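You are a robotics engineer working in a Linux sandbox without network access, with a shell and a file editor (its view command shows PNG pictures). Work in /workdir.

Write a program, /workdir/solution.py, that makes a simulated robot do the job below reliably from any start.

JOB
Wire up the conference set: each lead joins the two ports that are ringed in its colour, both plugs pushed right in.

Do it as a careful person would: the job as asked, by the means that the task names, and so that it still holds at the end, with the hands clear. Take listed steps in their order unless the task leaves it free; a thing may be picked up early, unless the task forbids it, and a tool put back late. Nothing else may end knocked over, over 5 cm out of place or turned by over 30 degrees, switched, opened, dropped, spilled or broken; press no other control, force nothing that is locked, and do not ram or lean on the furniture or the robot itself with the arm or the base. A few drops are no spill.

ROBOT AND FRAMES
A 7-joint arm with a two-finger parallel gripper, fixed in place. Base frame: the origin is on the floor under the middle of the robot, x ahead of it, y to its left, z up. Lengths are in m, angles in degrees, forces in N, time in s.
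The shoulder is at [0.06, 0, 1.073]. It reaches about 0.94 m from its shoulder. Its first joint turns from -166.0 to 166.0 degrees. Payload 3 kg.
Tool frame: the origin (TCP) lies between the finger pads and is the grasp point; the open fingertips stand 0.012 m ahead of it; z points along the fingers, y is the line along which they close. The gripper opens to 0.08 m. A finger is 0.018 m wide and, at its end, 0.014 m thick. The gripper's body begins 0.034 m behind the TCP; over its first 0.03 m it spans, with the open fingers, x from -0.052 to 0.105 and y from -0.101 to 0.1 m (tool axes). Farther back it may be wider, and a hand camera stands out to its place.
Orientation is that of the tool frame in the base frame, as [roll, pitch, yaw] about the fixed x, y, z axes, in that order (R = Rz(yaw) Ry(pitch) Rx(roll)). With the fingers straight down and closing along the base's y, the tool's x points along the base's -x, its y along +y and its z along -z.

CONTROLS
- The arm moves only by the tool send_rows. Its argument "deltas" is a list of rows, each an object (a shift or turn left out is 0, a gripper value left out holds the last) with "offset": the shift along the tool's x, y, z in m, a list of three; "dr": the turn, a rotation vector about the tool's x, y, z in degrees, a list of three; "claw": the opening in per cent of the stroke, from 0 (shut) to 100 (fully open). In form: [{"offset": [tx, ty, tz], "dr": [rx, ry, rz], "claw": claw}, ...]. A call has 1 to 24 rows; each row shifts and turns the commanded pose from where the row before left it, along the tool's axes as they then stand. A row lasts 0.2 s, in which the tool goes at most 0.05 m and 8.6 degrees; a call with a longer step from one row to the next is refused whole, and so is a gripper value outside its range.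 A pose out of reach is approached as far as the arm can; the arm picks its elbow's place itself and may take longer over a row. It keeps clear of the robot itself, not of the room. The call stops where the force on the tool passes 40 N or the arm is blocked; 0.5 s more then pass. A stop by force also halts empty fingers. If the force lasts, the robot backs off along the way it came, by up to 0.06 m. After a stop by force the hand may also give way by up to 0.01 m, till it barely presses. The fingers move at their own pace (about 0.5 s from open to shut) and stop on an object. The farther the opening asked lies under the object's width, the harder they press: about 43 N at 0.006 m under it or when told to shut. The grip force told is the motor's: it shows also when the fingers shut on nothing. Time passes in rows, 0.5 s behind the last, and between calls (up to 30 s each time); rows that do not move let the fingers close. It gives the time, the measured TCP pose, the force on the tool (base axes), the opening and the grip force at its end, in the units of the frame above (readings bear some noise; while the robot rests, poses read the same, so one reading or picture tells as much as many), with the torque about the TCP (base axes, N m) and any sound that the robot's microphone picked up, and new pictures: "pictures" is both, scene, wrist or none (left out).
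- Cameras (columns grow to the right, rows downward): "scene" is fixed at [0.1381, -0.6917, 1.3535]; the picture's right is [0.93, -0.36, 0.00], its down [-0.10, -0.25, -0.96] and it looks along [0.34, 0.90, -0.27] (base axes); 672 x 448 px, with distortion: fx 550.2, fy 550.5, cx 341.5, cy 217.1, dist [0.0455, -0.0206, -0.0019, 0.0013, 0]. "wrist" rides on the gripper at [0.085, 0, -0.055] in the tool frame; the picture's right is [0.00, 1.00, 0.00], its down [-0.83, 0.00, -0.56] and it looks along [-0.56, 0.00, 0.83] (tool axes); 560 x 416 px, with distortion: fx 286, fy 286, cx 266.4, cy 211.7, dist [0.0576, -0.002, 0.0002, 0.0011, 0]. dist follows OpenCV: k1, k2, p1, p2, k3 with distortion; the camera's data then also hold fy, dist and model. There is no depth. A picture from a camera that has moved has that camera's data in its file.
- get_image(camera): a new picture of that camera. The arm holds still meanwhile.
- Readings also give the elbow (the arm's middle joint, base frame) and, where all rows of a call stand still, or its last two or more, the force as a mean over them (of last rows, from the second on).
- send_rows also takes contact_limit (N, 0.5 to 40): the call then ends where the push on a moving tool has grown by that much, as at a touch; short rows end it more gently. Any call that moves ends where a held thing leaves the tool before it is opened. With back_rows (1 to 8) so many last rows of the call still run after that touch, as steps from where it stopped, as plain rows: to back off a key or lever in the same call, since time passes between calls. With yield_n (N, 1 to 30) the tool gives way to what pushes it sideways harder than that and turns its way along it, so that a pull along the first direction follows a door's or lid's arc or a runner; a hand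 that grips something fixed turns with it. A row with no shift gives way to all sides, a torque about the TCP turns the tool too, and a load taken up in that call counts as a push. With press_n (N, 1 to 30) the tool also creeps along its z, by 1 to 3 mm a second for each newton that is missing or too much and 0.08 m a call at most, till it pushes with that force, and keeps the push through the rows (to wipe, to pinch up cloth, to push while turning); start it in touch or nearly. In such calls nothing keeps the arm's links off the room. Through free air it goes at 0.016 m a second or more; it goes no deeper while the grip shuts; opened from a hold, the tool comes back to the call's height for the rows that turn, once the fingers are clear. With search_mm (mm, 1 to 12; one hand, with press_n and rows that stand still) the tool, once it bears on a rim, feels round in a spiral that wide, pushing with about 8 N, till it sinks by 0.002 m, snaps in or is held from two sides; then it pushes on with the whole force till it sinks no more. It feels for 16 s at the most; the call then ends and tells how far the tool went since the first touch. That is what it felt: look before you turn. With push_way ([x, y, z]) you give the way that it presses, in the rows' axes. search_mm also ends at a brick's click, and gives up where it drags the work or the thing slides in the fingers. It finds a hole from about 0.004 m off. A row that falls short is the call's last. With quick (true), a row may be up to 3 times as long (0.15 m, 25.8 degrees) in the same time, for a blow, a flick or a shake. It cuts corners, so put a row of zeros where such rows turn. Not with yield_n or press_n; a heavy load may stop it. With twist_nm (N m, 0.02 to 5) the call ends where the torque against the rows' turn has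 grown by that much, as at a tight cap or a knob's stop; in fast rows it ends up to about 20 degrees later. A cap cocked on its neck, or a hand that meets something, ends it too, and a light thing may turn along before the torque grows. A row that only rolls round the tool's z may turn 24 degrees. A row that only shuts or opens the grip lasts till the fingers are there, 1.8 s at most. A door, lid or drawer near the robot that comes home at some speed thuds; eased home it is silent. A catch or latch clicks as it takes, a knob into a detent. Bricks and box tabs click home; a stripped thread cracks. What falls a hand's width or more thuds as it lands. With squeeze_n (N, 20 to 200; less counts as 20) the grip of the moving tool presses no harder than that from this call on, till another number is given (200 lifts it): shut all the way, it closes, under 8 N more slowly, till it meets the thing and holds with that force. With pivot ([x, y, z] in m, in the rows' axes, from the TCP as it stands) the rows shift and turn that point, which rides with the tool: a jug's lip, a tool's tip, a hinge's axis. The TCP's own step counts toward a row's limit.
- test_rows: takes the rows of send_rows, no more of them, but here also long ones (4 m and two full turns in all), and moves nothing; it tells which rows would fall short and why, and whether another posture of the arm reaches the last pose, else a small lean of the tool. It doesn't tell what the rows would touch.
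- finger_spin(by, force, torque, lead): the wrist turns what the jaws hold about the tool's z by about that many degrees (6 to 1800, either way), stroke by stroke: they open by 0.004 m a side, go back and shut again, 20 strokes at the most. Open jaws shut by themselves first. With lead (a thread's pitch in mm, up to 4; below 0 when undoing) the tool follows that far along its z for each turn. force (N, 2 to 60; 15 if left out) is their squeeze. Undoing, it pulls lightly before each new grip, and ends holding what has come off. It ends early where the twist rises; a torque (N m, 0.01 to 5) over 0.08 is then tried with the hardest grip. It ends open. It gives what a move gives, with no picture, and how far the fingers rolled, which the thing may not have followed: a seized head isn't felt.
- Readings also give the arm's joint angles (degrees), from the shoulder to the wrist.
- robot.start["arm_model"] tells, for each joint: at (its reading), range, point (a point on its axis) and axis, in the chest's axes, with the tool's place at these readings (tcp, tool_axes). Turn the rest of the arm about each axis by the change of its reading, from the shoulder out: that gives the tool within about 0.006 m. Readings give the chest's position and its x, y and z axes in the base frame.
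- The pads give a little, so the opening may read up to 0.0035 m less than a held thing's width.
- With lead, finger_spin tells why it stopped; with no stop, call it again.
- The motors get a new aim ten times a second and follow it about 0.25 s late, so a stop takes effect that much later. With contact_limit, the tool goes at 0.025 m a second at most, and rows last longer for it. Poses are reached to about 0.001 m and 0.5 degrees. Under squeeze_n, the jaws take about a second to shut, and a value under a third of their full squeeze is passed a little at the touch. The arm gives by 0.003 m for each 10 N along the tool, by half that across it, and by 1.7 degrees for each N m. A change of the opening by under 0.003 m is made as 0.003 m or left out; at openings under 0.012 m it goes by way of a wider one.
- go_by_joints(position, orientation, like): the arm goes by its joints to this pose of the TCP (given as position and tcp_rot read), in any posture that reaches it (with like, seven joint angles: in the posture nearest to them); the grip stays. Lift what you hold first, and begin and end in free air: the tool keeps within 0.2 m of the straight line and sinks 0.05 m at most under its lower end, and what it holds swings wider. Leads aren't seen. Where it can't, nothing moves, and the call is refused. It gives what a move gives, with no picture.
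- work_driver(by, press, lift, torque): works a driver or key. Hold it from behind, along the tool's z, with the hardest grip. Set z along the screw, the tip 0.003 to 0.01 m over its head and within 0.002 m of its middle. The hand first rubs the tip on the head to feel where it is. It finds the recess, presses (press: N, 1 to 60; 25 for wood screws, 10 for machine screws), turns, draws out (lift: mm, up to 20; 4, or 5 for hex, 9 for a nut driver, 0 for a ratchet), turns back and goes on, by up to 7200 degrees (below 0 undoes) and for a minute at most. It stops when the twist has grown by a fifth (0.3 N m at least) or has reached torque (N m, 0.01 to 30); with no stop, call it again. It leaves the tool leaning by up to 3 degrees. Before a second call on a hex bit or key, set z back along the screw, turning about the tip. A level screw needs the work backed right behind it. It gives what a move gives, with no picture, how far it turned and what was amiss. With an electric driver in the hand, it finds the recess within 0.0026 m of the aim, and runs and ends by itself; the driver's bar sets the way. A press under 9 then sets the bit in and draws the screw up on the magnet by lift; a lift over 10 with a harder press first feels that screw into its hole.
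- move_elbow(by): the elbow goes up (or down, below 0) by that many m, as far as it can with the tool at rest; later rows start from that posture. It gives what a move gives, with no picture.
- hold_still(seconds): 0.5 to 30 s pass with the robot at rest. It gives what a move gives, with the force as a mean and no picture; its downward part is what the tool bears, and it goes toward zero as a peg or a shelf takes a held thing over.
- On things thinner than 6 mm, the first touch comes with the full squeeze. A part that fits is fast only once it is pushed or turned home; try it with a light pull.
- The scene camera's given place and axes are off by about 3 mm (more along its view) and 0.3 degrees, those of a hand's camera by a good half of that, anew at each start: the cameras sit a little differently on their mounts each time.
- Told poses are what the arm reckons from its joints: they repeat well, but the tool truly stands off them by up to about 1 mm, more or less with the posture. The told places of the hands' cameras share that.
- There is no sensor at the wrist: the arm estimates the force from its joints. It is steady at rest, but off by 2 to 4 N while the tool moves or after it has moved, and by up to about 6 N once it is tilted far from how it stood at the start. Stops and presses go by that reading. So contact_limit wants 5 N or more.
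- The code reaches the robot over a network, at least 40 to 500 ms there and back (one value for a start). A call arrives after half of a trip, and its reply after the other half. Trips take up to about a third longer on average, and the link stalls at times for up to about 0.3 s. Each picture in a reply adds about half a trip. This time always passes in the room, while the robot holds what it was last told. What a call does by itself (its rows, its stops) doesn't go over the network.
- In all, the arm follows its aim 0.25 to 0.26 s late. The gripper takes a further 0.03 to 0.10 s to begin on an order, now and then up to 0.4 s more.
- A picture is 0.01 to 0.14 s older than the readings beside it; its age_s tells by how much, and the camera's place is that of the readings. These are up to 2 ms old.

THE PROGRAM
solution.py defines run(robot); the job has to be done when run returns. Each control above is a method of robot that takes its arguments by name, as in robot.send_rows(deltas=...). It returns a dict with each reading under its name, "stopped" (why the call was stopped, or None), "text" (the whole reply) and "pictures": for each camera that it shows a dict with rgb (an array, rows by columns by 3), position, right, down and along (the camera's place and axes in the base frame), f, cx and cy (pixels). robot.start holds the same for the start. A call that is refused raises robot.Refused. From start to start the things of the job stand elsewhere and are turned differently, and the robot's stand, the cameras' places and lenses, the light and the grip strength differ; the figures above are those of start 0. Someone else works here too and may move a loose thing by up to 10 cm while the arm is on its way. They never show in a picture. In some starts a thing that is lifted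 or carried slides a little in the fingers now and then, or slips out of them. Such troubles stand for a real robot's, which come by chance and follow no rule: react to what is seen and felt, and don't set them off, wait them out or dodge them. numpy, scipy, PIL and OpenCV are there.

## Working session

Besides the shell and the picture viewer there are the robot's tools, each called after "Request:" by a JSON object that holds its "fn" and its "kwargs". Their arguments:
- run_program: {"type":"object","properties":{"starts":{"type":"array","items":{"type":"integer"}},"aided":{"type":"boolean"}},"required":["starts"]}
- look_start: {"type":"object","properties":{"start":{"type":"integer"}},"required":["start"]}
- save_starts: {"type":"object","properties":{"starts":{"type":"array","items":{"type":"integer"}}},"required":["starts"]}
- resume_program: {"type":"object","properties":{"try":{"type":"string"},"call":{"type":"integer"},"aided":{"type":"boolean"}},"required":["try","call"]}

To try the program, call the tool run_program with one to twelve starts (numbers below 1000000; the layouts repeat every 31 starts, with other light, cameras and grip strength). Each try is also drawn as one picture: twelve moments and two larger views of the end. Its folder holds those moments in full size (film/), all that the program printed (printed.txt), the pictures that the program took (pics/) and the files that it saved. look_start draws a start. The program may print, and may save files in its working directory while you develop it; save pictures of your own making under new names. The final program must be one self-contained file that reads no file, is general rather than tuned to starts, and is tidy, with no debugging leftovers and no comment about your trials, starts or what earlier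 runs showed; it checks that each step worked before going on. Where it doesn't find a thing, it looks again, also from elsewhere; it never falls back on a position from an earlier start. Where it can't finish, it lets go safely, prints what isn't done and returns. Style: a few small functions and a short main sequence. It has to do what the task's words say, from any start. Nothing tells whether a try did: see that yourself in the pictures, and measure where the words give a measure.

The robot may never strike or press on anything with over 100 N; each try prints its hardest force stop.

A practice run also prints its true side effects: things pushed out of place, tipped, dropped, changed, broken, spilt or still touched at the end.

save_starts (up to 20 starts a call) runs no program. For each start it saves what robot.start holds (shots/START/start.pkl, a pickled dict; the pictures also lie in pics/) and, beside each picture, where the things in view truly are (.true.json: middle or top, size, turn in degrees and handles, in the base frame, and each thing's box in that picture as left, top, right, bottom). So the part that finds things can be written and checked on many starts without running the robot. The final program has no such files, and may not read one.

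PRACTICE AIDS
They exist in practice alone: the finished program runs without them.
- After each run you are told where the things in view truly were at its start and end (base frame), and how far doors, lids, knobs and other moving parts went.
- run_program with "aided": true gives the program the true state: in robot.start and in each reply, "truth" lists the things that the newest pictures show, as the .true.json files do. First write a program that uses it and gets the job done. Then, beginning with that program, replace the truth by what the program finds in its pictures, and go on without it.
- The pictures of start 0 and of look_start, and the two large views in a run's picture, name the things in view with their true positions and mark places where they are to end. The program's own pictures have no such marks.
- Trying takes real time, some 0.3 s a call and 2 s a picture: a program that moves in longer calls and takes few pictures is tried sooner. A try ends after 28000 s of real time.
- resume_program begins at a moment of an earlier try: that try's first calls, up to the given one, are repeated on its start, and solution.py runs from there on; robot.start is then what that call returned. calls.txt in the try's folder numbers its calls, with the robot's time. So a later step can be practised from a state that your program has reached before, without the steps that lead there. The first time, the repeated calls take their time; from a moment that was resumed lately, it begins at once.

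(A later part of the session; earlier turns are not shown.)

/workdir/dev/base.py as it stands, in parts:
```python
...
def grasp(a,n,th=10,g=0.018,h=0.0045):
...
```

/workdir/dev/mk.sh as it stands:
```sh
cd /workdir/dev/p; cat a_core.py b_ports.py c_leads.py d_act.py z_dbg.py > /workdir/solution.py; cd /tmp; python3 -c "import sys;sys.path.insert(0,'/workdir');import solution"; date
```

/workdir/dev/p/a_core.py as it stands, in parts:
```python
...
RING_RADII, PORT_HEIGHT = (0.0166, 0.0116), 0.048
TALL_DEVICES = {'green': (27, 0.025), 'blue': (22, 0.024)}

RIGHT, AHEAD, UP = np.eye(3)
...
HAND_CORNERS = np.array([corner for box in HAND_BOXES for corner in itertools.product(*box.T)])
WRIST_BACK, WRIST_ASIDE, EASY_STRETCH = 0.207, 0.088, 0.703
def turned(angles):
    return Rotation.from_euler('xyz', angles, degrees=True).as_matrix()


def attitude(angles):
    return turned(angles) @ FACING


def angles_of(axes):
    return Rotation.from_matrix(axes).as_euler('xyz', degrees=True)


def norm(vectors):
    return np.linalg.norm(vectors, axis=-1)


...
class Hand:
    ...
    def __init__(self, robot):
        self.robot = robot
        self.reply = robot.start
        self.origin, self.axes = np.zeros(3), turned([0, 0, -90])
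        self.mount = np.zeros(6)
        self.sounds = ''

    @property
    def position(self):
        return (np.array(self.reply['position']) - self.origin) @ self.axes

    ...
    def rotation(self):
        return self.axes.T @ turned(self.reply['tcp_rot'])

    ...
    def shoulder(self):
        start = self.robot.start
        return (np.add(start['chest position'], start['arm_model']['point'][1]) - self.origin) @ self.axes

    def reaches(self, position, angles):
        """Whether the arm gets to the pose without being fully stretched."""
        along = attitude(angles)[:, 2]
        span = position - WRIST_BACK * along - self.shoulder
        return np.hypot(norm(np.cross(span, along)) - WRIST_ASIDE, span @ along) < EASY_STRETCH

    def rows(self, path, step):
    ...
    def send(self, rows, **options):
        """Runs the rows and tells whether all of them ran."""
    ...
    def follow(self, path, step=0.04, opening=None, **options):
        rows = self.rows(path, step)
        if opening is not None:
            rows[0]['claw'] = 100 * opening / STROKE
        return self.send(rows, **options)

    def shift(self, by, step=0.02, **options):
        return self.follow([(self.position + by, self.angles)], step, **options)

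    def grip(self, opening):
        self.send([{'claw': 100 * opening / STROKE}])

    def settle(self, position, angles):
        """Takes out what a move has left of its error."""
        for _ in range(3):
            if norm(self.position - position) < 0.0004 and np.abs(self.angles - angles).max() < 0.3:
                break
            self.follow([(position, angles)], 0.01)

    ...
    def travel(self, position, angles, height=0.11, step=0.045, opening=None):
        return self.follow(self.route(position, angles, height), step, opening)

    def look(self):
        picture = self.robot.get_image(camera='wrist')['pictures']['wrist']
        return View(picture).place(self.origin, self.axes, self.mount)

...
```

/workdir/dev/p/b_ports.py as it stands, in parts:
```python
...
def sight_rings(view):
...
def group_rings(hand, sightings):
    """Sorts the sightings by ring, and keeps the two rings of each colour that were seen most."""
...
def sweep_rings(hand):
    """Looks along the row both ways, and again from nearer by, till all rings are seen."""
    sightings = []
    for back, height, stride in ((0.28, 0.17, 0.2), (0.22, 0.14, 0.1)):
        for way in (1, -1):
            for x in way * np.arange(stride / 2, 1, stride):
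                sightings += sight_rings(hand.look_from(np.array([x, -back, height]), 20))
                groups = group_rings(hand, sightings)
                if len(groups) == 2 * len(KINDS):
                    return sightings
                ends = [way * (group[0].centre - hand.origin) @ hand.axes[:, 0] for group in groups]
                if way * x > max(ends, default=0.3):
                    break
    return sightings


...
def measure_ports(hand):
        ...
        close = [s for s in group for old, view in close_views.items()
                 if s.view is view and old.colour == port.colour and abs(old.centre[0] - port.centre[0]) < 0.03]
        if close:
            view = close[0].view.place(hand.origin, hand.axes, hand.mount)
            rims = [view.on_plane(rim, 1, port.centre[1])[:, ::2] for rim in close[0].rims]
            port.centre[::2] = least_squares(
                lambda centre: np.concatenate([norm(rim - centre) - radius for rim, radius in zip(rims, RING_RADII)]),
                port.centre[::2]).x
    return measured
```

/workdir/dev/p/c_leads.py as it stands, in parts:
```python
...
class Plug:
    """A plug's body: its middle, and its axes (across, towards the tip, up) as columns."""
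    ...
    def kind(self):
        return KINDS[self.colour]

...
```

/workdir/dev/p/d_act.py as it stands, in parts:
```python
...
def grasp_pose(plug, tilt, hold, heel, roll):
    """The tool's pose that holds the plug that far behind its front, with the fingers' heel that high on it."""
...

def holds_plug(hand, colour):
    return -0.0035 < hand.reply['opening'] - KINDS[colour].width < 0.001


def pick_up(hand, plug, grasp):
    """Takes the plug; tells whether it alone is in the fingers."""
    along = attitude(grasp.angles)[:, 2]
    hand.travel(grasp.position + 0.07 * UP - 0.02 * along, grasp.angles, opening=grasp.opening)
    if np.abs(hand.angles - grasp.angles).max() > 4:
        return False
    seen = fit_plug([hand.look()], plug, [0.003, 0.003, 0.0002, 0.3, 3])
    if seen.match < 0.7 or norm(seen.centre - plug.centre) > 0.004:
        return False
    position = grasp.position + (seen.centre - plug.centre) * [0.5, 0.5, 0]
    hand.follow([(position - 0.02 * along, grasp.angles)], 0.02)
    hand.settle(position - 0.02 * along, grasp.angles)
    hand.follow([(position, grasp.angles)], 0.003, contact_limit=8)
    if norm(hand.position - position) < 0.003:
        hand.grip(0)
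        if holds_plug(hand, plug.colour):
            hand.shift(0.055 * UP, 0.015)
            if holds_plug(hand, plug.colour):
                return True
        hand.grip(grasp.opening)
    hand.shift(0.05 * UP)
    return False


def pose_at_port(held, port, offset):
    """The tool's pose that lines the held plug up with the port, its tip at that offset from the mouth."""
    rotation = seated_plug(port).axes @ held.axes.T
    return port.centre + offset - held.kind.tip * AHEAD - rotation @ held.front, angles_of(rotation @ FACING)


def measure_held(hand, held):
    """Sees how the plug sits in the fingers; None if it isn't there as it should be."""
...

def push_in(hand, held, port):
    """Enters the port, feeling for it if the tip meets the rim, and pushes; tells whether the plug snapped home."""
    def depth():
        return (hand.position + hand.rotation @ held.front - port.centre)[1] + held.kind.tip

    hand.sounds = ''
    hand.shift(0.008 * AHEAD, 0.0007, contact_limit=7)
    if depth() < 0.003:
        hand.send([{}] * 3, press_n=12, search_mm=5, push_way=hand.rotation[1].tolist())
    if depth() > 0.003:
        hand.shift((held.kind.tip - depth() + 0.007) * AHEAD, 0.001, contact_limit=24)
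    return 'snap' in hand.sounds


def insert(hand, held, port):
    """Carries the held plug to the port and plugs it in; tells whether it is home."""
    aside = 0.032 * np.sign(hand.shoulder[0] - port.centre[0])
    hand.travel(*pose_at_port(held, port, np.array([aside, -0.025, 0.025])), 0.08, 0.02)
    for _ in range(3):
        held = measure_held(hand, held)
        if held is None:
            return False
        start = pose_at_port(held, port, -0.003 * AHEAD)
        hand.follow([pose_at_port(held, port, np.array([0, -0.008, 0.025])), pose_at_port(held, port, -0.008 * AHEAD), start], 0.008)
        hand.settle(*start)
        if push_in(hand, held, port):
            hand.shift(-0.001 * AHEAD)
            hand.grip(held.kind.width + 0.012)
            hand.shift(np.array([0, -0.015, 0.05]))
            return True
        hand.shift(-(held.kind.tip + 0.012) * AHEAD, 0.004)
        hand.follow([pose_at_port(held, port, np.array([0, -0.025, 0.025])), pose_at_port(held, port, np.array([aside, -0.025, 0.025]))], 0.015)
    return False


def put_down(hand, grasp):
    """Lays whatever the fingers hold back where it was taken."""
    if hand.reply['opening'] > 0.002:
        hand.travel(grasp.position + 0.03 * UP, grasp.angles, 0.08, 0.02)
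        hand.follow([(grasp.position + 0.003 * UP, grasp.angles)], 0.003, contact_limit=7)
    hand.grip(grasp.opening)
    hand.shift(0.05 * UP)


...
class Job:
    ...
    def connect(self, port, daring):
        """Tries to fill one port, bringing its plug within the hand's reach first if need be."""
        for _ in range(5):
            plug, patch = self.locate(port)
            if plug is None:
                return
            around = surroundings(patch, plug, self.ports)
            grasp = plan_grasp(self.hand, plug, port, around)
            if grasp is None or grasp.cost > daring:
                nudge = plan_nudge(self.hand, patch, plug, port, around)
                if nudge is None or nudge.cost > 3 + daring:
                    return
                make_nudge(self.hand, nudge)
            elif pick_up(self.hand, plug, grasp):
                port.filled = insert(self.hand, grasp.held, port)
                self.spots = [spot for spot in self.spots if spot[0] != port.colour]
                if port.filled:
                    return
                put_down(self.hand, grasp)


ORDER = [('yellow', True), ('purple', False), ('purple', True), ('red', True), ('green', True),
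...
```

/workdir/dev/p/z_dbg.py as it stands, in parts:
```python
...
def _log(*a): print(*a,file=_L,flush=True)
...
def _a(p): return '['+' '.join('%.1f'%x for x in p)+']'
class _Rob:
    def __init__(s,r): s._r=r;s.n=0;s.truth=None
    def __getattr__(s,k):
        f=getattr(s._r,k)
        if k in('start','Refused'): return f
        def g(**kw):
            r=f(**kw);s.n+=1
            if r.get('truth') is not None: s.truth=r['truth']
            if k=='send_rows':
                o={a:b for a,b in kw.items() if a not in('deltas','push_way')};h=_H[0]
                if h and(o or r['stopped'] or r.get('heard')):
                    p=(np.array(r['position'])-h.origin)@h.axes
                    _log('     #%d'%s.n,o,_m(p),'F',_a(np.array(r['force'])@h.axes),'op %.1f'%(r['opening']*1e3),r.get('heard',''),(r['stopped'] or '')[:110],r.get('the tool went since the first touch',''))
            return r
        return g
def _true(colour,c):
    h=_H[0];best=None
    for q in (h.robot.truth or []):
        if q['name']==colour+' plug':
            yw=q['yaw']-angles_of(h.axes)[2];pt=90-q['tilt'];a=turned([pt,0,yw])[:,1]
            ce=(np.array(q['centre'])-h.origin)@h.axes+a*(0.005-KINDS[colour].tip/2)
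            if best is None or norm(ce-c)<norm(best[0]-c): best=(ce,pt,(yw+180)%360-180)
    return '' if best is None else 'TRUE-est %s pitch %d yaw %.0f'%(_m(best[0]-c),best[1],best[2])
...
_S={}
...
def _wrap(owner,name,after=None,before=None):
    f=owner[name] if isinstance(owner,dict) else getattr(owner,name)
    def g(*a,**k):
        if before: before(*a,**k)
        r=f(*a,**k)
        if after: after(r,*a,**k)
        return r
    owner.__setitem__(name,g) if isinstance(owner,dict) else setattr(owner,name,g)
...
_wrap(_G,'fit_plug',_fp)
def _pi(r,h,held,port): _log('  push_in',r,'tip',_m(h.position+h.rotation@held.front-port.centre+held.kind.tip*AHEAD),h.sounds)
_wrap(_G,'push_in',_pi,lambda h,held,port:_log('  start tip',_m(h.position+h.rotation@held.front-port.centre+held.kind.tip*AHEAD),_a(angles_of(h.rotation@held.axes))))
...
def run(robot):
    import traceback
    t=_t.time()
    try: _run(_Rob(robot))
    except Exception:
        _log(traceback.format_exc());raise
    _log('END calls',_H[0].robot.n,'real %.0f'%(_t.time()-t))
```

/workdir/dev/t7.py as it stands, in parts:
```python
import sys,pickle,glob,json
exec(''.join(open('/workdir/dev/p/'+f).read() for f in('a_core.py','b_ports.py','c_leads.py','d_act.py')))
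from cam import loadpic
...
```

View /workdir/viz/b.png

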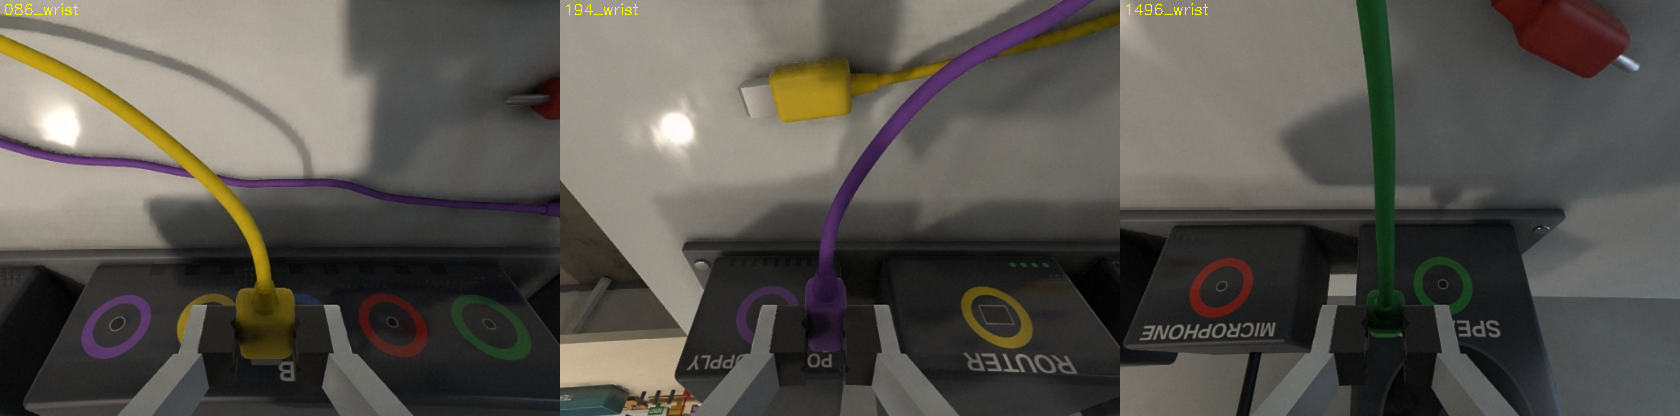

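View /workdir/viz/a.png

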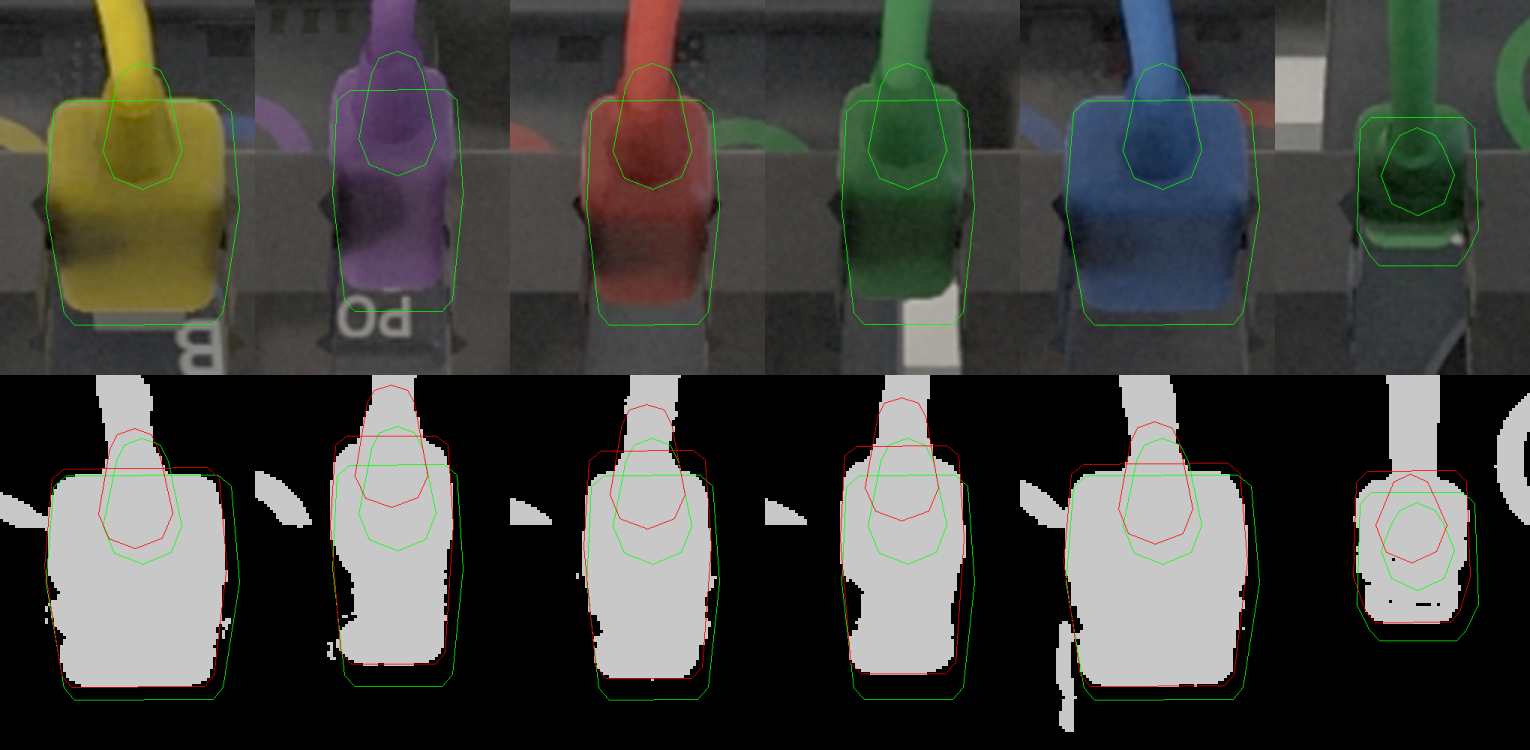

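```bash
cd /workdir/dev/p; cp -r ../p ../p_old1
python3 - <<'E'
import re
def sub(f,a,b):
    s=open(f).read(); assert s.count(a)==1,(f,a,s.count(a)); open(f,'w').write(s.replace(a,b))
sub('a_core.py',"TALL_DEVICES = {'green': (27, 0.025), 'blue': (22, 0.024)}","TALL_DEVICES = {'green': (27, 0.025), 'blue': (22, 0.024), 'red': (22, 0.020)}\nROOM_BESIDE_ROW = 0.23")
sub('a_core.py',"        self.sounds = ''\n","        self.left_bound = -np.inf\n        self.sounds = ''\n")
sub('a_core.py','''        """Whether the arm gets to the pose without being fully stretched."""
        along = attitude(angles)[:, 2]
        span = position - WRIST_BACK * along - self.shoulder
        return np.hypot(norm(np.cross(span, along)) - WRIST_ASIDE, span @ along) < EASY_STRETCH
''','''        """Whether the hand stays by the row at this pose, and the arm isn't fully stretched."""
        axes = attitude(angles)
        span = position - WRIST_BACK * axes[:, 2] - self.shoulder
        stretch = np.hypot(norm(np.cross(span, axes[:, 2])) - WRIST_ASIDE, span @ axes[:, 2])
        return stretch < EASY_STRETCH and position[0] + (HAND_CORNERS @ axes[0]).min() > self.left_bound
''')
sub('b_ports.py','''    groups = group_rings(hand, sightings)
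    measured = adjust_row''','''    for roll in (35, -35):
        hand.travel(hub * RIGHT + PORT_HEIGHT * UP + turned([0, roll, 0]) @ [0, -0.1, 0.075], [15, roll, 0])
        sightings += sight_rings(hand.look())
    groups = group_rings(hand, sightings)
    measured = adjust_row''')
sub('b_ports.py','''    return measured
''','''    hand.left_bound = min(port.centre[0] for port in measured) - ROOM_BESIDE_ROW
    return measured
''')
sub('d_act.py','''        hand.grip(0)
        if holds_plug(hand, plug.colour):
            hand.shift(0.055 * UP, 0.015)''','''        hand.grip(0)
        if holds_plug(hand, plug.colour):
            grasp.held = Plug(plug.colour, (seen.centre - hand.position) @ hand.rotation * [1, 0, 1],
                              turned([0, np.degrees(np.arctan2(*(plug.axes[:, 2] @ hand.rotation)[::2])), 0]) @ FLAT_IN_HAND)
            measure_held(hand, grasp.held)
            hand.shift(0.055 * UP, 0.015)''')
sub('d_act.py','''def holds_plug(''','''FLAT_IN_HAND = np.array([[0., 1., 0.], [-1., 0., 0.], [0., 0., 1.]])


def holds_plug(''')
s=open('d_act.py').read()
a=s.index('def push_in(');b=s.index('def put_down(')
s=s[:a]+'''def push_in(hand, held, port):
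    """Enters the port, feeling for it if the tip meets the rim, and pushes; tells whether the plug snapped home."""
    def depth():
        return (hand.position + hand.rotation @ held.front - port.centre)[1] + held.kind.tip

    hand.sounds = ''
    hand.shift(0.009 * AHEAD, 0.0007, contact_limit=7)
    if depth() < 0.003:
        hand.send([{}] * 3, press_n=12, search_mm=5, push_way=hand.rotation[1].tolist())
    if depth() > 0.002 and 'snap' not in hand.sounds:
        hand.shift((held.kind.tip - depth() + 0.007) * AHEAD, 0.001, contact_limit=22)
    if depth() > held.kind.tip - 0.003 and 'snap' not in hand.sounds:
        hand.shift(0.011 * AHEAD, 0.0007, contact_limit=32)
    return 'snap' in hand.sounds


def insert(hand, held, port):
    """Carries the held plug to the port and plugs it in; tells whether it is home."""
    aside = 0.032 * np.sign(hand.shoulder[0] - port.centre[0])
    if not hand.travel(*pose_at_port(held, port, np.array([aside, -0.025, 0.025])), 0.08, 0.02):
        return False
    if measure_held(hand, held) is None:
        return False
    start = pose_at_port(held, port, -0.003 * AHEAD)
    hand.follow([pose_at_port(held, port, np.array([0, -0.008, 0.025])), pose_at_port(held, port, -0.008 * AHEAD), start], 0.008)
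    hand.settle(*start)
    if push_in(hand, held, port):
        hand.shift(-0.001 * AHEAD)
        hand.grip(held.kind.width + 0.012)
        hand.shift(np.array([0, -0.015, 0.05]))
        return True
    hand.shift(-(held.kind.tip + 0.012) * AHEAD, 0.004)
    hand.follow([pose_at_port(held, port, np.array([0, -0.025, 0.025])), pose_at_port(held, port, np.array([aside, -0.025, 0.025]))], 0.015)
    measure_held(hand, held)
    return False


'''+s[b:]
s=s.replace("        for _ in range(5):\n            plug, patch","        for _ in range(4):\n            plug, patch")
s=s.replace("                put_down(self.hand, grasp)\n","                put_down(self.hand, grasp)\n                return\n")
open('d_act.py','w').write(s)
sub('z_dbg.py',"            r=f(**kw);s.n+=1\n","            if s.n>_CAP or _t.time()-_T0>_TCAP: raise _Stop()\n            r=f(**kw);s.n+=1\n")
sub('z_dbg.py',"class _Rob:","_CAP=650;_TCAP=1500;_T0=_t.time()\nclass _Stop(Exception): pass\nclass _Rob:")
sub('z_dbg.py',"    except Exception:","    except _Stop: _log('CAPPED')\n    except Exception:")
sub('z_dbg.py',"_log('END calls',_H[0].robot.n,'real %.0f'%(_t.time()-t))","_log('END calls',_H[0].robot.n,'real %.0f'%(_t.time()-t),'clock %.0f'%_H[0].reply['clock'],'from',_t.strftime('%H:%M:%S',_t.gmtime(t)))")
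sub('z_dbg.py',"def _pi(r","""_wrap(Hand,'look',lambda r,h:_S.__setitem__('view',r))
def _mh(r,h,held):
    _S['k']=_S.get('k',0)+1
    g=h.position+h.rotation@held.centre
    _log('    held nominal',_true(held.colour,g),'nominal pitch %.1f'%angles_of(h.rotation@held.axes)[0],'sample',_S['k'])
    p=dict(_S['view'].picture)
    _pk.dump(dict(pic=p,origin=h.origin,axes=h.axes,mount=h.mount,pos=h.position,rot=h.rotation,held=vars(held),truth=h.robot.truth,n=h.robot.n),open('held_%03d.pkl'%_S['k'],'wb'))
_wrap(_G,'measure_held',_mh)
def _pi(r""")
E
cd ..; python3 - <<'E'
exec(''.join(open('/workdir/dev/p/'+f).read() for f in('a_core.py','b_ports.py','c_leads.py','d_act.py')))
plug=Plug('red',np.zeros(3),turned([0,0,40]))
for tilt in (10,27):
    pos,rot,held=grasp_pose(plug,tilt,.018,.0015,0)
    print(held.axes.round(3))
    a=np.degrees(np.arctan2(*(plug.axes[:,2]@rot)[::2]));print(a)
    print((turned([0,a,0])@FLAT_IN_HAND).round(3))
E
```

```text
[[ 0.    -0.985 -0.174]
 [-1.     0.     0.   ]
 [ 0.     0.174 -0.985]]
-170.0
[[ 0.    -0.985 -0.174]
 [-1.     0.     0.   ]
 [ 0.     0.174 -0.985]]
[[ 0.    -0.891 -0.454]
 [-1.     0.     0.   ]
 [ 0.     0.454 -0.891]]
-153.0
[[ 0.    -0.891 -0.454]
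 [-1.     0.     0.   ]
 [ 0.     0.454 -0.891]]
```

```bash
cd /workdir/dev/p; python3 - <<'E'
s=open('d_act.py').read()
s=s.replace("grasp.held = Plug(plug.colour, (seen.centre - hand.position) @","grasp.held = Plug(plug.colour, (plug.centre + (position - grasp.position) - hand.position) @")
open('d_act.py','w').write(s)
E
sh ../mk.sh
```

```text
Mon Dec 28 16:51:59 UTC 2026
```

Request:
{"fn": "run_program", "kwargs": {"starts": [0,4], "aided": true}}

```text
start 0: the program ran to its end; ended at 700 s after 480 calls; force stops 0; side effects: none; picture: runs/011_start0/film.png
truly, at the start (base frame, m): green lead middle [0.264, 0.426, 0.928]; green plug middle [0.113, 0.594, 0.932], turned 42.0 degrees; green plug middle [0.414, 0.259, 0.932], turned -138.0 degrees; blue lead middle [0.607, 0.025, 0.929]; blue plug middle [0.471, 0.174, 0.932], turned 42.0 degrees; blue plug middle [0.744, -0.125, 0.932], turned -138.0 degrees; red lead middle [0.289, 0.453, 0.929]; red plug middle [0.161, 0.593, 0.932], turned 43.0 degrees; red plug middle [0.418, 0.313, 0.932], turned -137.0 degrees; yellow lead middle [0.648, 0.094, 0.928]; yellow plug middle [0.493, 0.259, 0.932], turned 27.0 degrees; yellow plug middle [0.804, -0.076, 0.932], turned -147.0 degrees; purple lead middle [0.585, 0.178, 0.929]; purple plug middle [0.43, 0.386, 0.932], turned 42.0 degrees; purple plug middle [0.74, -0.026, 0.932], turned -129.0 degrees; white cupboard right key middle [0.471, 0.099, 0.856], turned to 0.0 degrees (shut 0.0, open 90.0)
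truly, at the end (base frame, m): green lead middle [0.33, 0.385, 0.948]; green plug middle [0.331, 0.542, 0.974], turned -48.0 degrees; green plug middle [0.486, 0.366, 0.974], turned -49.0 degrees; blue lead middle [0.54, 0.155, 0.954]; blue plug middle [0.547, 0.293, 0.975], turned -50.0 degrees; blue plug middle [0.68, 0.143, 0.974], turned -49.0 degrees; red lead middle [0.391, 0.331, 0.955]; red plug middle [0.414, 0.448, 0.974], turned -48.0 degrees; red plug middle [0.517, 0.33, 0.974], turned -49.0 degrees; yellow lead middle [0.608, 0.077, 0.939]; yellow plug middle [0.581, 0.258, 0.974], turned -48.0 degrees; yellow plug middle [0.785, -0.053, 0.932], turned -117.0 degrees; purple lead middle [0.645, 0.034, 0.947]; purple plug middle [0.61, 0.221, 0.974], turned -50.0 degrees; purple plug middle [0.839, -0.037, 0.974], turned -49.0 degrees; white cupboard right key middle [0.471, 0.099, 0.856], turned to 0.0 degrees (shut 0.0, open 90.0)
truly, parts that move: white cupboard right key turns from 0 (shut) to 90 (open) degrees: 0 at the start, 0 to 0 on the way, 0 at the end
Not done: the yellow port of its device has no plug.

start 4: the program ran to its end; ended at 1113 s after 651 calls; force stops 0; side effects: none; picture: runs/011_start4/film.png
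truly, at the start (base frame, m): green lead middle [0.342, 0.334, 0.928]; green plug middle [0.2, 0.509, 0.932], turned 39.0 degrees; green plug middle [0.483, 0.159, 0.932], turned -141.0 degrees; blue lead middle [0.702, -0.081, 0.929]; blue plug middle [0.568, 0.071, 0.932], turned 41.0 degrees; blue plug middle [0.836, -0.233, 0.932], turned -139.0 degrees; red lead middle [0.372, 0.398, 0.929]; red plug middle [0.255, 0.547, 0.932], turned 38.0 degrees; red plug middle [0.49, 0.248, 0.932], turned -142.0 degrees; yellow lead middle [0.733, -0.035, 0.928]; yellow plug middle [0.579, 0.141, 0.932], turned 41.0 degrees; yellow plug middle [0.887, -0.212, 0.932], turned -139.0 degrees; purple lead middle [0.697, 0.076, 0.928]; purple plug middle [0.54, 0.287, 0.932], turned 37.0 degrees; purple plug middle [0.854, -0.135, 0.932], turned -143.0 degrees; white cupboard right key middle [0.577, -0.007, 0.856], turned to 0.0 degrees (shut 0.0, open 90.0)
truly, at the end (base frame, m): green lead middle [0.433, 0.28, 0.953]; green plug middle [0.437, 0.436, 0.974], turned -49.0 degrees; green plug middle [0.592, 0.26, 0.974], turned -49.0 degrees; blue lead middle [0.632, -0.024, 0.937]; blue plug middle [0.534, 0.085, 0.932], turned 2.0 degrees; blue plug middle [0.786, 0.036, 0.974], turned -49.0 degrees; red lead middle [0.443, 0.225, 0.94]; red plug middle [0.52, 0.342, 0.974], turned -49.0 degrees; red plug middle [0.538, 0.19, 0.932], turned -59.0 degrees; yellow lead middle [0.708, -0.04, 0.939]; yellow plug middle [0.687, 0.152, 0.974], turned -48.0 degrees; yellow plug middle [0.849, -0.22, 0.932], turned -135.0 degrees; purple lead middle [0.759, -0.086, 0.947]; purple plug middle [0.717, 0.115, 0.974], turned -48.0 degrees; purple plug middle [0.945, -0.143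, 0.974], turned -49.0 degrees; white cupboard right key middle [0.577, -0.007, 0.856], turned to 0.0 degrees (shut 0.0, open 90.0)
truly, parts that move: white cupboard right key turns from 0 (shut) to 90 (open) degrees: 0 at the start, 0 to 0 on the way, 0 at the end
```

```bash
cd /workdir; grep -v "contact_limit': \(12\|8\|15\)" runs/011_start0/log.txt | cut -c1-190 | grep -v "^    fit" 
```

```text
frame [0.5955 0.2628 0.9273] [0.0 0.0 -48.5] mount (1.3 -2.9 5.3) [-0.1 0.0 0.4] # 38
g(-385.6 -0.0 48.1)[27.0 0.0] r(-260.4 -0.0 48.1)[22.0 0.0] g(-151.1 0.0 47.9)[10.0 0.0] r(-102.9 -0.1 48.0)[10.0 0.0] b(-55.0 0.1 47.9)[10.0 0.0] y(-6.9 0.1 48.0)[10.0 0.0] p(41.3 -0.0 48.1
== connect the yellow port of the hub (2.5,) #38 t45
  found #52 (-64.0 -79.2 6.5) [0.0 0.0 73.4] TRUE-est (0.4 -0.5 -1.8) pitch 0 yaw 75
  grasp None
  nudge cost 0.67 hook tilt 20 at (-60.2 -57.0 19.4) by (0.0 -50.3 0.0) plan 0
     #58 {'contact_limit': 7} (-60.1 -56.9 19.6) F [1.1 -1.0 -1.4] op 0.0   
  found #66 (-65.3 -125.8 6.5) [0.0 0.0 99.7] TRUE-est (-0.4 -0.8 -1.8) pitch 0 yaw 100
  grasp cost 0.09 open 31 at (-60.9 -125.0 14.9) [10.0 0.0 99.7]
    held nominal TRUE-est (-0.2 -0.6 -0.8) pitch 0 yaw 99 nominal pitch 0.0 sample 1
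  pick_up True op 18.0 plan 1
    held nominal TRUE-est (0.8 0.7 -1.7) pitch -2 yaw 0 nominal pitch -0.1 sample 2
  start tip (-0.3 -3.0 -0.1) [-0.1 0.2 -0.2]
     #81 {'contact_limit': 7} (-7.0 -29.0 55.7) F [-1.8 3.2 -2.5] op 18.0  stopped in row 13: the force on the tool changed by as much as was asked; the commanded pose now lies on the r 
     #82 {'contact_limit': 22} (-7.0 -21.1 56.0) F [-0.6 -3.6 -1.3] op 18.0 snap stopped in row 15: the force on the tool changed by as much as was asked; the commanded pose now lies on the 
  push_in True tip (-0.2 11.5 -0.0) snap
== result the yellow port of the hub True
== connect the purple port of its device (2.5,) #85 t118
  found #91 (311.6 -82.1 6.5) [0.0 0.0 -79.0] TRUE-est (0.5 -1.1 -1.8) pitch 0 yaw -80
  grasp None
  nudge cost 0.63 hook tilt 20 at (303.7 -64.8 19.4) by (0.0 -45.8 0.0) plan 2
     #97 {'contact_limit': 7} (303.1 -64.9 19.1) F [0.8 0.2 -1.4] op 0.0   
  found #105 (313.5 -124.5 6.5) [0.0 0.0 -91.4] TRUE-est (0.5 -1.8 -1.8) pitch 0 yaw -92
  grasp cost 0.26 open 25 at (308.7 -124.4 16.4) [10.0 0.0 -91.4]
    held nominal TRUE-est (-0.0 -0.6 -0.8) pitch 0 yaw -92 nominal pitch 0.0 sample 3
  pick_up True op 12.1 plan 3
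    held nominal TRUE-est (0.2 -1.5 -1.3) pitch 0 yaw -1 nominal pitch -0.1 sample 4
  start tip (0.6 -2.8 -0.2) [-0.1 -0.2 -0.1]
     #122 {'contact_limit': 7} (384.7 -25.2 58.1) F [-0.6 1.6 -1.9] op 12.1  stopped in row 13: the force on the tool changed by as much as was asked; the commanded pose now lies on the r 
     #123 {'contact_limit': 22} (385.1 -19.0 58.4) F [-7.3 -18.2 0.5] op 12.1 snap  
  push_in True tip (0.0 10.2 0.0) snap
== result the purple port of its device True
== connect the purple port of the hub (2.5,) #126 t178
  found #134 (-67.6 -68.8 6.5) [0.0 0.0 76.3] TRUE-est (0.6 -0.6 -1.8) pitch 0 yaw 77
  grasp None
  nudge cost 0.75 hook tilt 20 at (-63.8 -50.1 19.4) by (0.0 -60.0 0.0) plan 4
     #140 {'contact_limit': 7} (-63.3 -50.0 19.1) F [0.4 0.6 -1.0] op 0.0   
  found #148 (-65.7 -123.9 6.5) [0.0 0.0 92.0] TRUE-est (-0.1 -1.4 -1.8) pitch 0 yaw 92
  grasp cost 0.09 open 25 at (-61.2 -123.8 14.9) [10.0 0.0 92.0]
    held nominal TRUE-est (-0.5 -0.3 -0.8) pitch 0 yaw 91 nominal pitch 0.0 sample 5
  pick_up True op 12.1 plan 5
    held nominal TRUE-est (0.4 0.2 -1.7) pitch 0 yaw 0 nominal pitch 0.1 sample 6
  start tip (0.1 -3.0 0.8) [0.1 0.1 -0.3]
     #165 {'contact_limit': 7} (41.2 -28.1 56.6) F [-0.2 -1.3 -1.5] op 12.1  stopped in row 12: the force on the tool changed by as much as was asked; the commanded pose now lies on the r 
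     #166 {'press_n': 12, 'search_mm': 5} (39.8 -26.1 57.2) F [-0.2 0.4 -2.4] op 12.1  stopped in row 3: it sank and bears again, or is held from two sides; the commanded pose is now the mea
     #167 {'contact_limit': 22} (39.9 -21.7 57.0) F [0.1 -2.3 -1.2] op 12.1 snap stopped in row 12: the force on the tool changed by as much as was asked; the commanded pose now lies on the 
  push_in True tip (-0.8 8.2 0.2) snap
== result the purple port of the hub True
== connect the red port of the hub (2.5,) #170 t247
  found #184 (-158.1 -99.3 6.5) [0.0 0.0 -87.8] TRUE-est (0.8 -0.4 -1.8) pitch 0 yaw -89
  grasp cost 0.79 open 21 at (-163.0 -101.1 17.8) [10.0 8.0 -87.8]
    held nominal TRUE-est (1.1 0.0 0.3) pitch -1 yaw -89 nominal pitch -0.0 sample 7
  pick_up True op 12.1 plan 6
    held nominal TRUE-est (0.7 -0.8 -0.0) pitch -1 yaw -1 nominal pitch -0.1 sample 8
  start tip (0.2 -2.5 0.3) [0.2 0.1 -0.2]
     #201 {'contact_limit': 7} (-102.9 -33.4 58.9) F [2.0 -2.2 -3.3] op 12.1  stopped in row 10: the force on the tool changed by as much as was asked; the commanded pose now lies on the r 
     #202 {'press_n': 12, 'search_mm': 5} (-103.0 -24.8 58.1) F [0.4 -1.7 -1.4] op 12.1  stopped in row 3: it sank and bears again, or is held from two sides; the commanded pose is now the m
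     #203 {'contact_limit': 22} (-102.9 -20.7 58.2) F [1.4 -5.2 -0.9] op 12.1 snap stopped in row 12: the force on the tool changed by as much as was asked; the commanded pose now lies on th
  push_in True tip (0.1 13.9 -1.3) snap
== result the red port of the hub True
== connect the green port of the hub (2.5,) #206 t298
  found #212 (-120.5 -138.2 6.5) [0.0 0.0 -90.2] TRUE-est (1.1 -0.1 -1.8) pitch 0 yaw -91
  grasp cost 0.09 open 25 at (-125.0 -138.2 14.9) [10.0 0.0 -90.2]
    held nominal TRUE-est (0.6 -1.2 -0.8) pitch 0 yaw -91 nominal pitch 0.0 sample 9
  pick_up True op 12.1 plan 7
    held nominal TRUE-est (0.4 -0.1 -1.3) pitch -2 yaw -1 nominal pitch -0.1 sample 10
  start tip (-0.1 -3.2 0.0) [-0.1 0.2 -0.1]
     #226 {'contact_limit': 7} (-151.4 -29.0 55.5) F [0.9 -3.7 -3.1] op 12.1   
     #227 {'contact_limit': 22} (-151.0 -20.8 56.0) F [1.3 -4.7 -0.2] op 12.1 snap stopped in row 15: the force on the tool changed by as much as was asked; the commanded pose now lies on th
  push_in True tip (-0.0 13.5 -0.3) snap
== result the green port of the hub True
== connect the blue port of its device (2.5,) #230 t333
  found #236 (389.0 -143.5 6.5) [0.0 0.0 -92.9] TRUE-est (0.2 -0.9 -1.8) pitch 0 yaw -94
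  grasp cost 0.09 open 31 at (376.2 -142.8 16.0) [22.0 0.0 -92.9]
    held nominal TRUE-est (-0.2 -1.3 -0.8) pitch 0 yaw -94 nominal pitch 0.0 sample 11
  pick_up True op 18.0 plan 8
    held nominal TRUE-est (1.2 -1.6 -1.4) pitch 0 yaw -1 nominal pitch -0.0 sample 12
  start tip (-0.2 -3.0 0.1) [-0.0 -0.2 0.0]
     #247 {'contact_limit': 7} (144.8 -34.2 57.4) F [-0.1 1.0 -1.0] op 18.0  stopped in row 13: the force on the tool changed by as much as was asked; the commanded pose now lies on the r 
     #248 {'press_n': 12, 'search_mm': 5} (145.2 -31.5 57.6) F [0.2 0.5 -2.1] op 18.0  stopped in row 3: it sank and bears again, or is held from two sides; the commanded pose is now the mea
     #249 {'contact_limit': 22} (145.4 -27.7 57.5) F [0.3 0.2 -1.9] op 18.0 snap stopped in row 11: the force on the tool changed by as much as was asked; the commanded pose now lies on the 
  push_in True tip (-0.1 9.2 -0.3) snap
== result the blue port of its device True
== connect the blue port of the hub (2.5,) #252 t375
  found #260 (-61.2 -151.7 6.5) [0.0 0.0 38.9] TRUE-est (0.3 -0.6 -1.8) pitch 0 yaw 38
  grasp cost 0.09 open 31 at (-58.4 -155.2 14.9) [10.0 0.0 38.9]
    held nominal TRUE-est (0.4 -0.1 -0.8) pitch 0 yaw 38 nominal pitch 0.0 sample 13
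  pick_up True op 18.0 plan 9
    held nominal TRUE-est (0.6 -0.4 -1.2) pitch 0 yaw -1 nominal pitch -0.1 sample 14
  start tip (0.5 -2.3 -0.0) [-0.1 0.1 0.2]
     #277 {'contact_limit': 7} (-55.0 -26.7 56.6) F [0.2 -0.5 -0.1] op 18.0  stopped in row 11: the force on the tool changed by as much as was asked; the commanded pose now lies on the r 
     #278 {'press_n': 12, 'search_mm': 5} (-56.0 -25.5 57.4) F [0.7 -1.7 0.2] op 18.0  stopped in row 3: it sank and bears again, or is held from two sides; the commanded pose is now the mea
     #279 {'contact_limit': 22} (-55.4 -20.3 57.5) F [0.8 -5.4 0.1] op 18.0 snap stopped in row 14: the force on the tool changed by as much as was asked; the commanded pose now lies on the 
  push_in True tip (-0.0 7.9 0.3) snap
== result the blue port of the hub True
== connect the yellow port of its device (2.5,) #282 t418
  NOT FOUND [('r', np.float64(-0.4)), ('g', np.float64(-0.52))]
== result the yellow port of its device False
== connect the red port of its device (2.5,) #312 t452
  found #318 (-405.8 -118.2 6.5) [0.0 0.0 82.9] TRUE-est (-0.6 -0.6 -1.8) pitch 0 yaw 84
  grasp cost 0.24 open 25 at (-396.4 -119.4 17.5) [22.0 0.0 82.9]
    held nominal TRUE-est (-0.7 1.2 -0.8) pitch 0 yaw 81 nominal pitch 0.0 sample 15
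  pick_up True op 12.1 plan 10
    held nominal TRUE-est (1.2 1.2 -1.3) pitch 0 yaw -1 nominal pitch 0.4 sample 16
  start tip (0.0 -3.2 0.6) [0.1 0.3 0.0]
     #335 {'contact_limit': 7} (-260.7 -36.3 58.8) F [-0.8 -1.2 -1.7] op 11.9  stopped in row 11: the force on the tool changed by as much as was asked; the commanded pose now lies on the r 
     #336 {'press_n': 12, 'search_mm': 5} (-261.0 -30.3 60.0) F [-0.4 -3.1 -3.2] op 11.9  stopped in row 3: it sank and bears again, or is held from two sides; the commanded pose is now the 
     #337 {'contact_limit': 22} (-261.0 -30.3 60.0) F [0.8 -7.5 -1.6] op 11.9  stopped in row 6: the force on the tool changed by as much as was asked; the commanded pose now lies on the ro 
  push_in False tip (-0.4 7.9 0.1) 
    held nominal TRUE-est (0.9 2.2 -1.7) pitch 2 yaw -1 nominal pitch -0.2 sample 17
     #342 {'contact_limit': 7} (-396.0 -119.7 20.1) F [-0.2 1.4 -1.2] op 11.9   
== result the red port of its device False
== connect the green port of its device (2.5,) #344 t504
  found #352 (-484.5 -143.1 6.5) [0.0 0.0 76.6] TRUE-est (0.3 -0.5 -1.8) pitch 0 yaw 76
  grasp cost 0.09 open 25 at (-470.0 -146.6 16.3) [27.0 0.0 76.6]
    held nominal TRUE-est (-0.9 1.2 -0.8) pitch 0 yaw 77 nominal pitch -0.0 sample 18
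  pick_up True op 12.1 plan 11
    held nominal TRUE-est (0.7 2.0 -0.9) pitch 0 yaw 1 nominal pitch 0.2 sample 19
  start tip (0.9 -3.5 -0.1) [-0.2 -0.1 0.1]
     #368 {'contact_limit': 7} (-385.0 -39.4 58.0) F [0.5 -3.2 -1.8] op 12.1   
     #369 {'contact_limit': 22} (-385.5 -32.1 58.2) F [2.3 -5.2 -2.2] op 12.1 snap stopped in row 15: the force on the tool changed by as much as was asked; the commanded pose now lies on th
  push_in True tip (0.0 11.9 0.0) snap
== result the green port of its device True
== connect the yellow port of its device (4,) #372 t545
  NOT FOUND [('r', np.float64(-0.39))]
== result the yellow port of its device False
== connect the red port of its device (4,) #396 t572
  found #402 (-401.3 -116.2 6.5) [0.0 0.0 80.6] TRUE-est (-0.3 -0.3 -1.8) pitch 0 yaw 81
  grasp cost 0.54 open 25 at (-397.1 -117.7 17.5) [22.0 -4.0 80.6]
    held nominal TRUE-est (-0.7 0.6 -0.7) pitch 0 yaw 81 nominal pitch -0.0 sample 20
  pick_up True op 12.1 plan 12
    held nominal TRUE-est (0.5 1.4 -0.9) pitch 0 yaw 0 nominal pitch 0.1 sample 21
  start tip (-0.2 -3.0 0.1) [0.0 0.2 -0.2]
     #419 {'contact_limit': 7} (-260.0 -32.1 59.5) F [1.5 0.0 -1.8] op 12.1  stopped in row 10: the force on the tool changed by as much as was asked; the commanded pose now lies on the r 
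     #420 {'press_n': 12, 'search_mm': 5} (-261.0 -27.1 60.2) F [1.7 -1.5 -3.2] op 12.1  stopped in row 3: it sank and bears again, or is held from two sides; the commanded pose is now the m
     #421 {'contact_limit': 22} (-260.7 -25.9 60.4) F [1.9 -4.6 -1.1] op 12.1  stopped in row 7: the force on the tool changed by as much as was asked; the commanded pose now lies on the ro 
  push_in False tip (-0.4 8.2 0.0) 
    held nominal TRUE-est (1.1 1.9 -0.9) pitch 0 yaw -1 nominal pitch -0.2 sample 22
     #426 {'contact_limit': 7} (-396.3 -116.7 19.8) F [0.7 0.2 0.0] op 12.1   
== result the red port of its device False
== connect the yellow port of its device (8,) #428 t625
  NOT FOUND [('r', np.float64(-0.39))]
== result the yellow port of its device False
== connect the red port of its device (8,) #452 t654
  found #458 (-400.1 -114.8 7.8) [-10.5 0.0 75.9] TRUE-est (-0.2 -0.3 -0.5) pitch 11 yaw 76
  grasp cost 0.09 open 25 at (-393.4 -116.5 18.8) [11.5 0.0 75.9]
    held nominal TRUE-est (1.2 0.3 -0.5) pitch 11 yaw 75 nominal pitch -10.5 sample 23
  pick_up True op 12.2 plan 13
    held nominal TRUE-est (0.7 0.8 1.5) pitch 0 yaw 0 nominal pitch 0.3 sample 24
  start tip (-0.4 -3.2 0.0) [-0.1 -0.3 -0.0]
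     #474 {'contact_limit': 7} (-260.7 -35.4 56.7) F [0.8 -0.2 -3.6] op 12.2  stopped in row 10: the force on the tool changed by as much as was asked; the commanded pose now lies on the r 
     #475 {'press_n': 12, 'search_mm': 5} (-259.8 -28.3 56.1) F [-0.1 -2.3 -2.6] op 12.2  stopped in row 3: it sank and bears again, or is held from two sides; the commanded pose is now the 
     #476 {'contact_limit': 22} (-260.1 -23.5 56.4) F [-0.2 -5.5 -0.8] op 12.2 snap stopped in row 11: the force on the tool changed by as much as was asked; the commanded pose now lies on t
  push_in True tip (-0.0 13.3 -1.9) snap
== result the red port of its device True
END calls 480 real 809 clock 700 from 16:52:16
```

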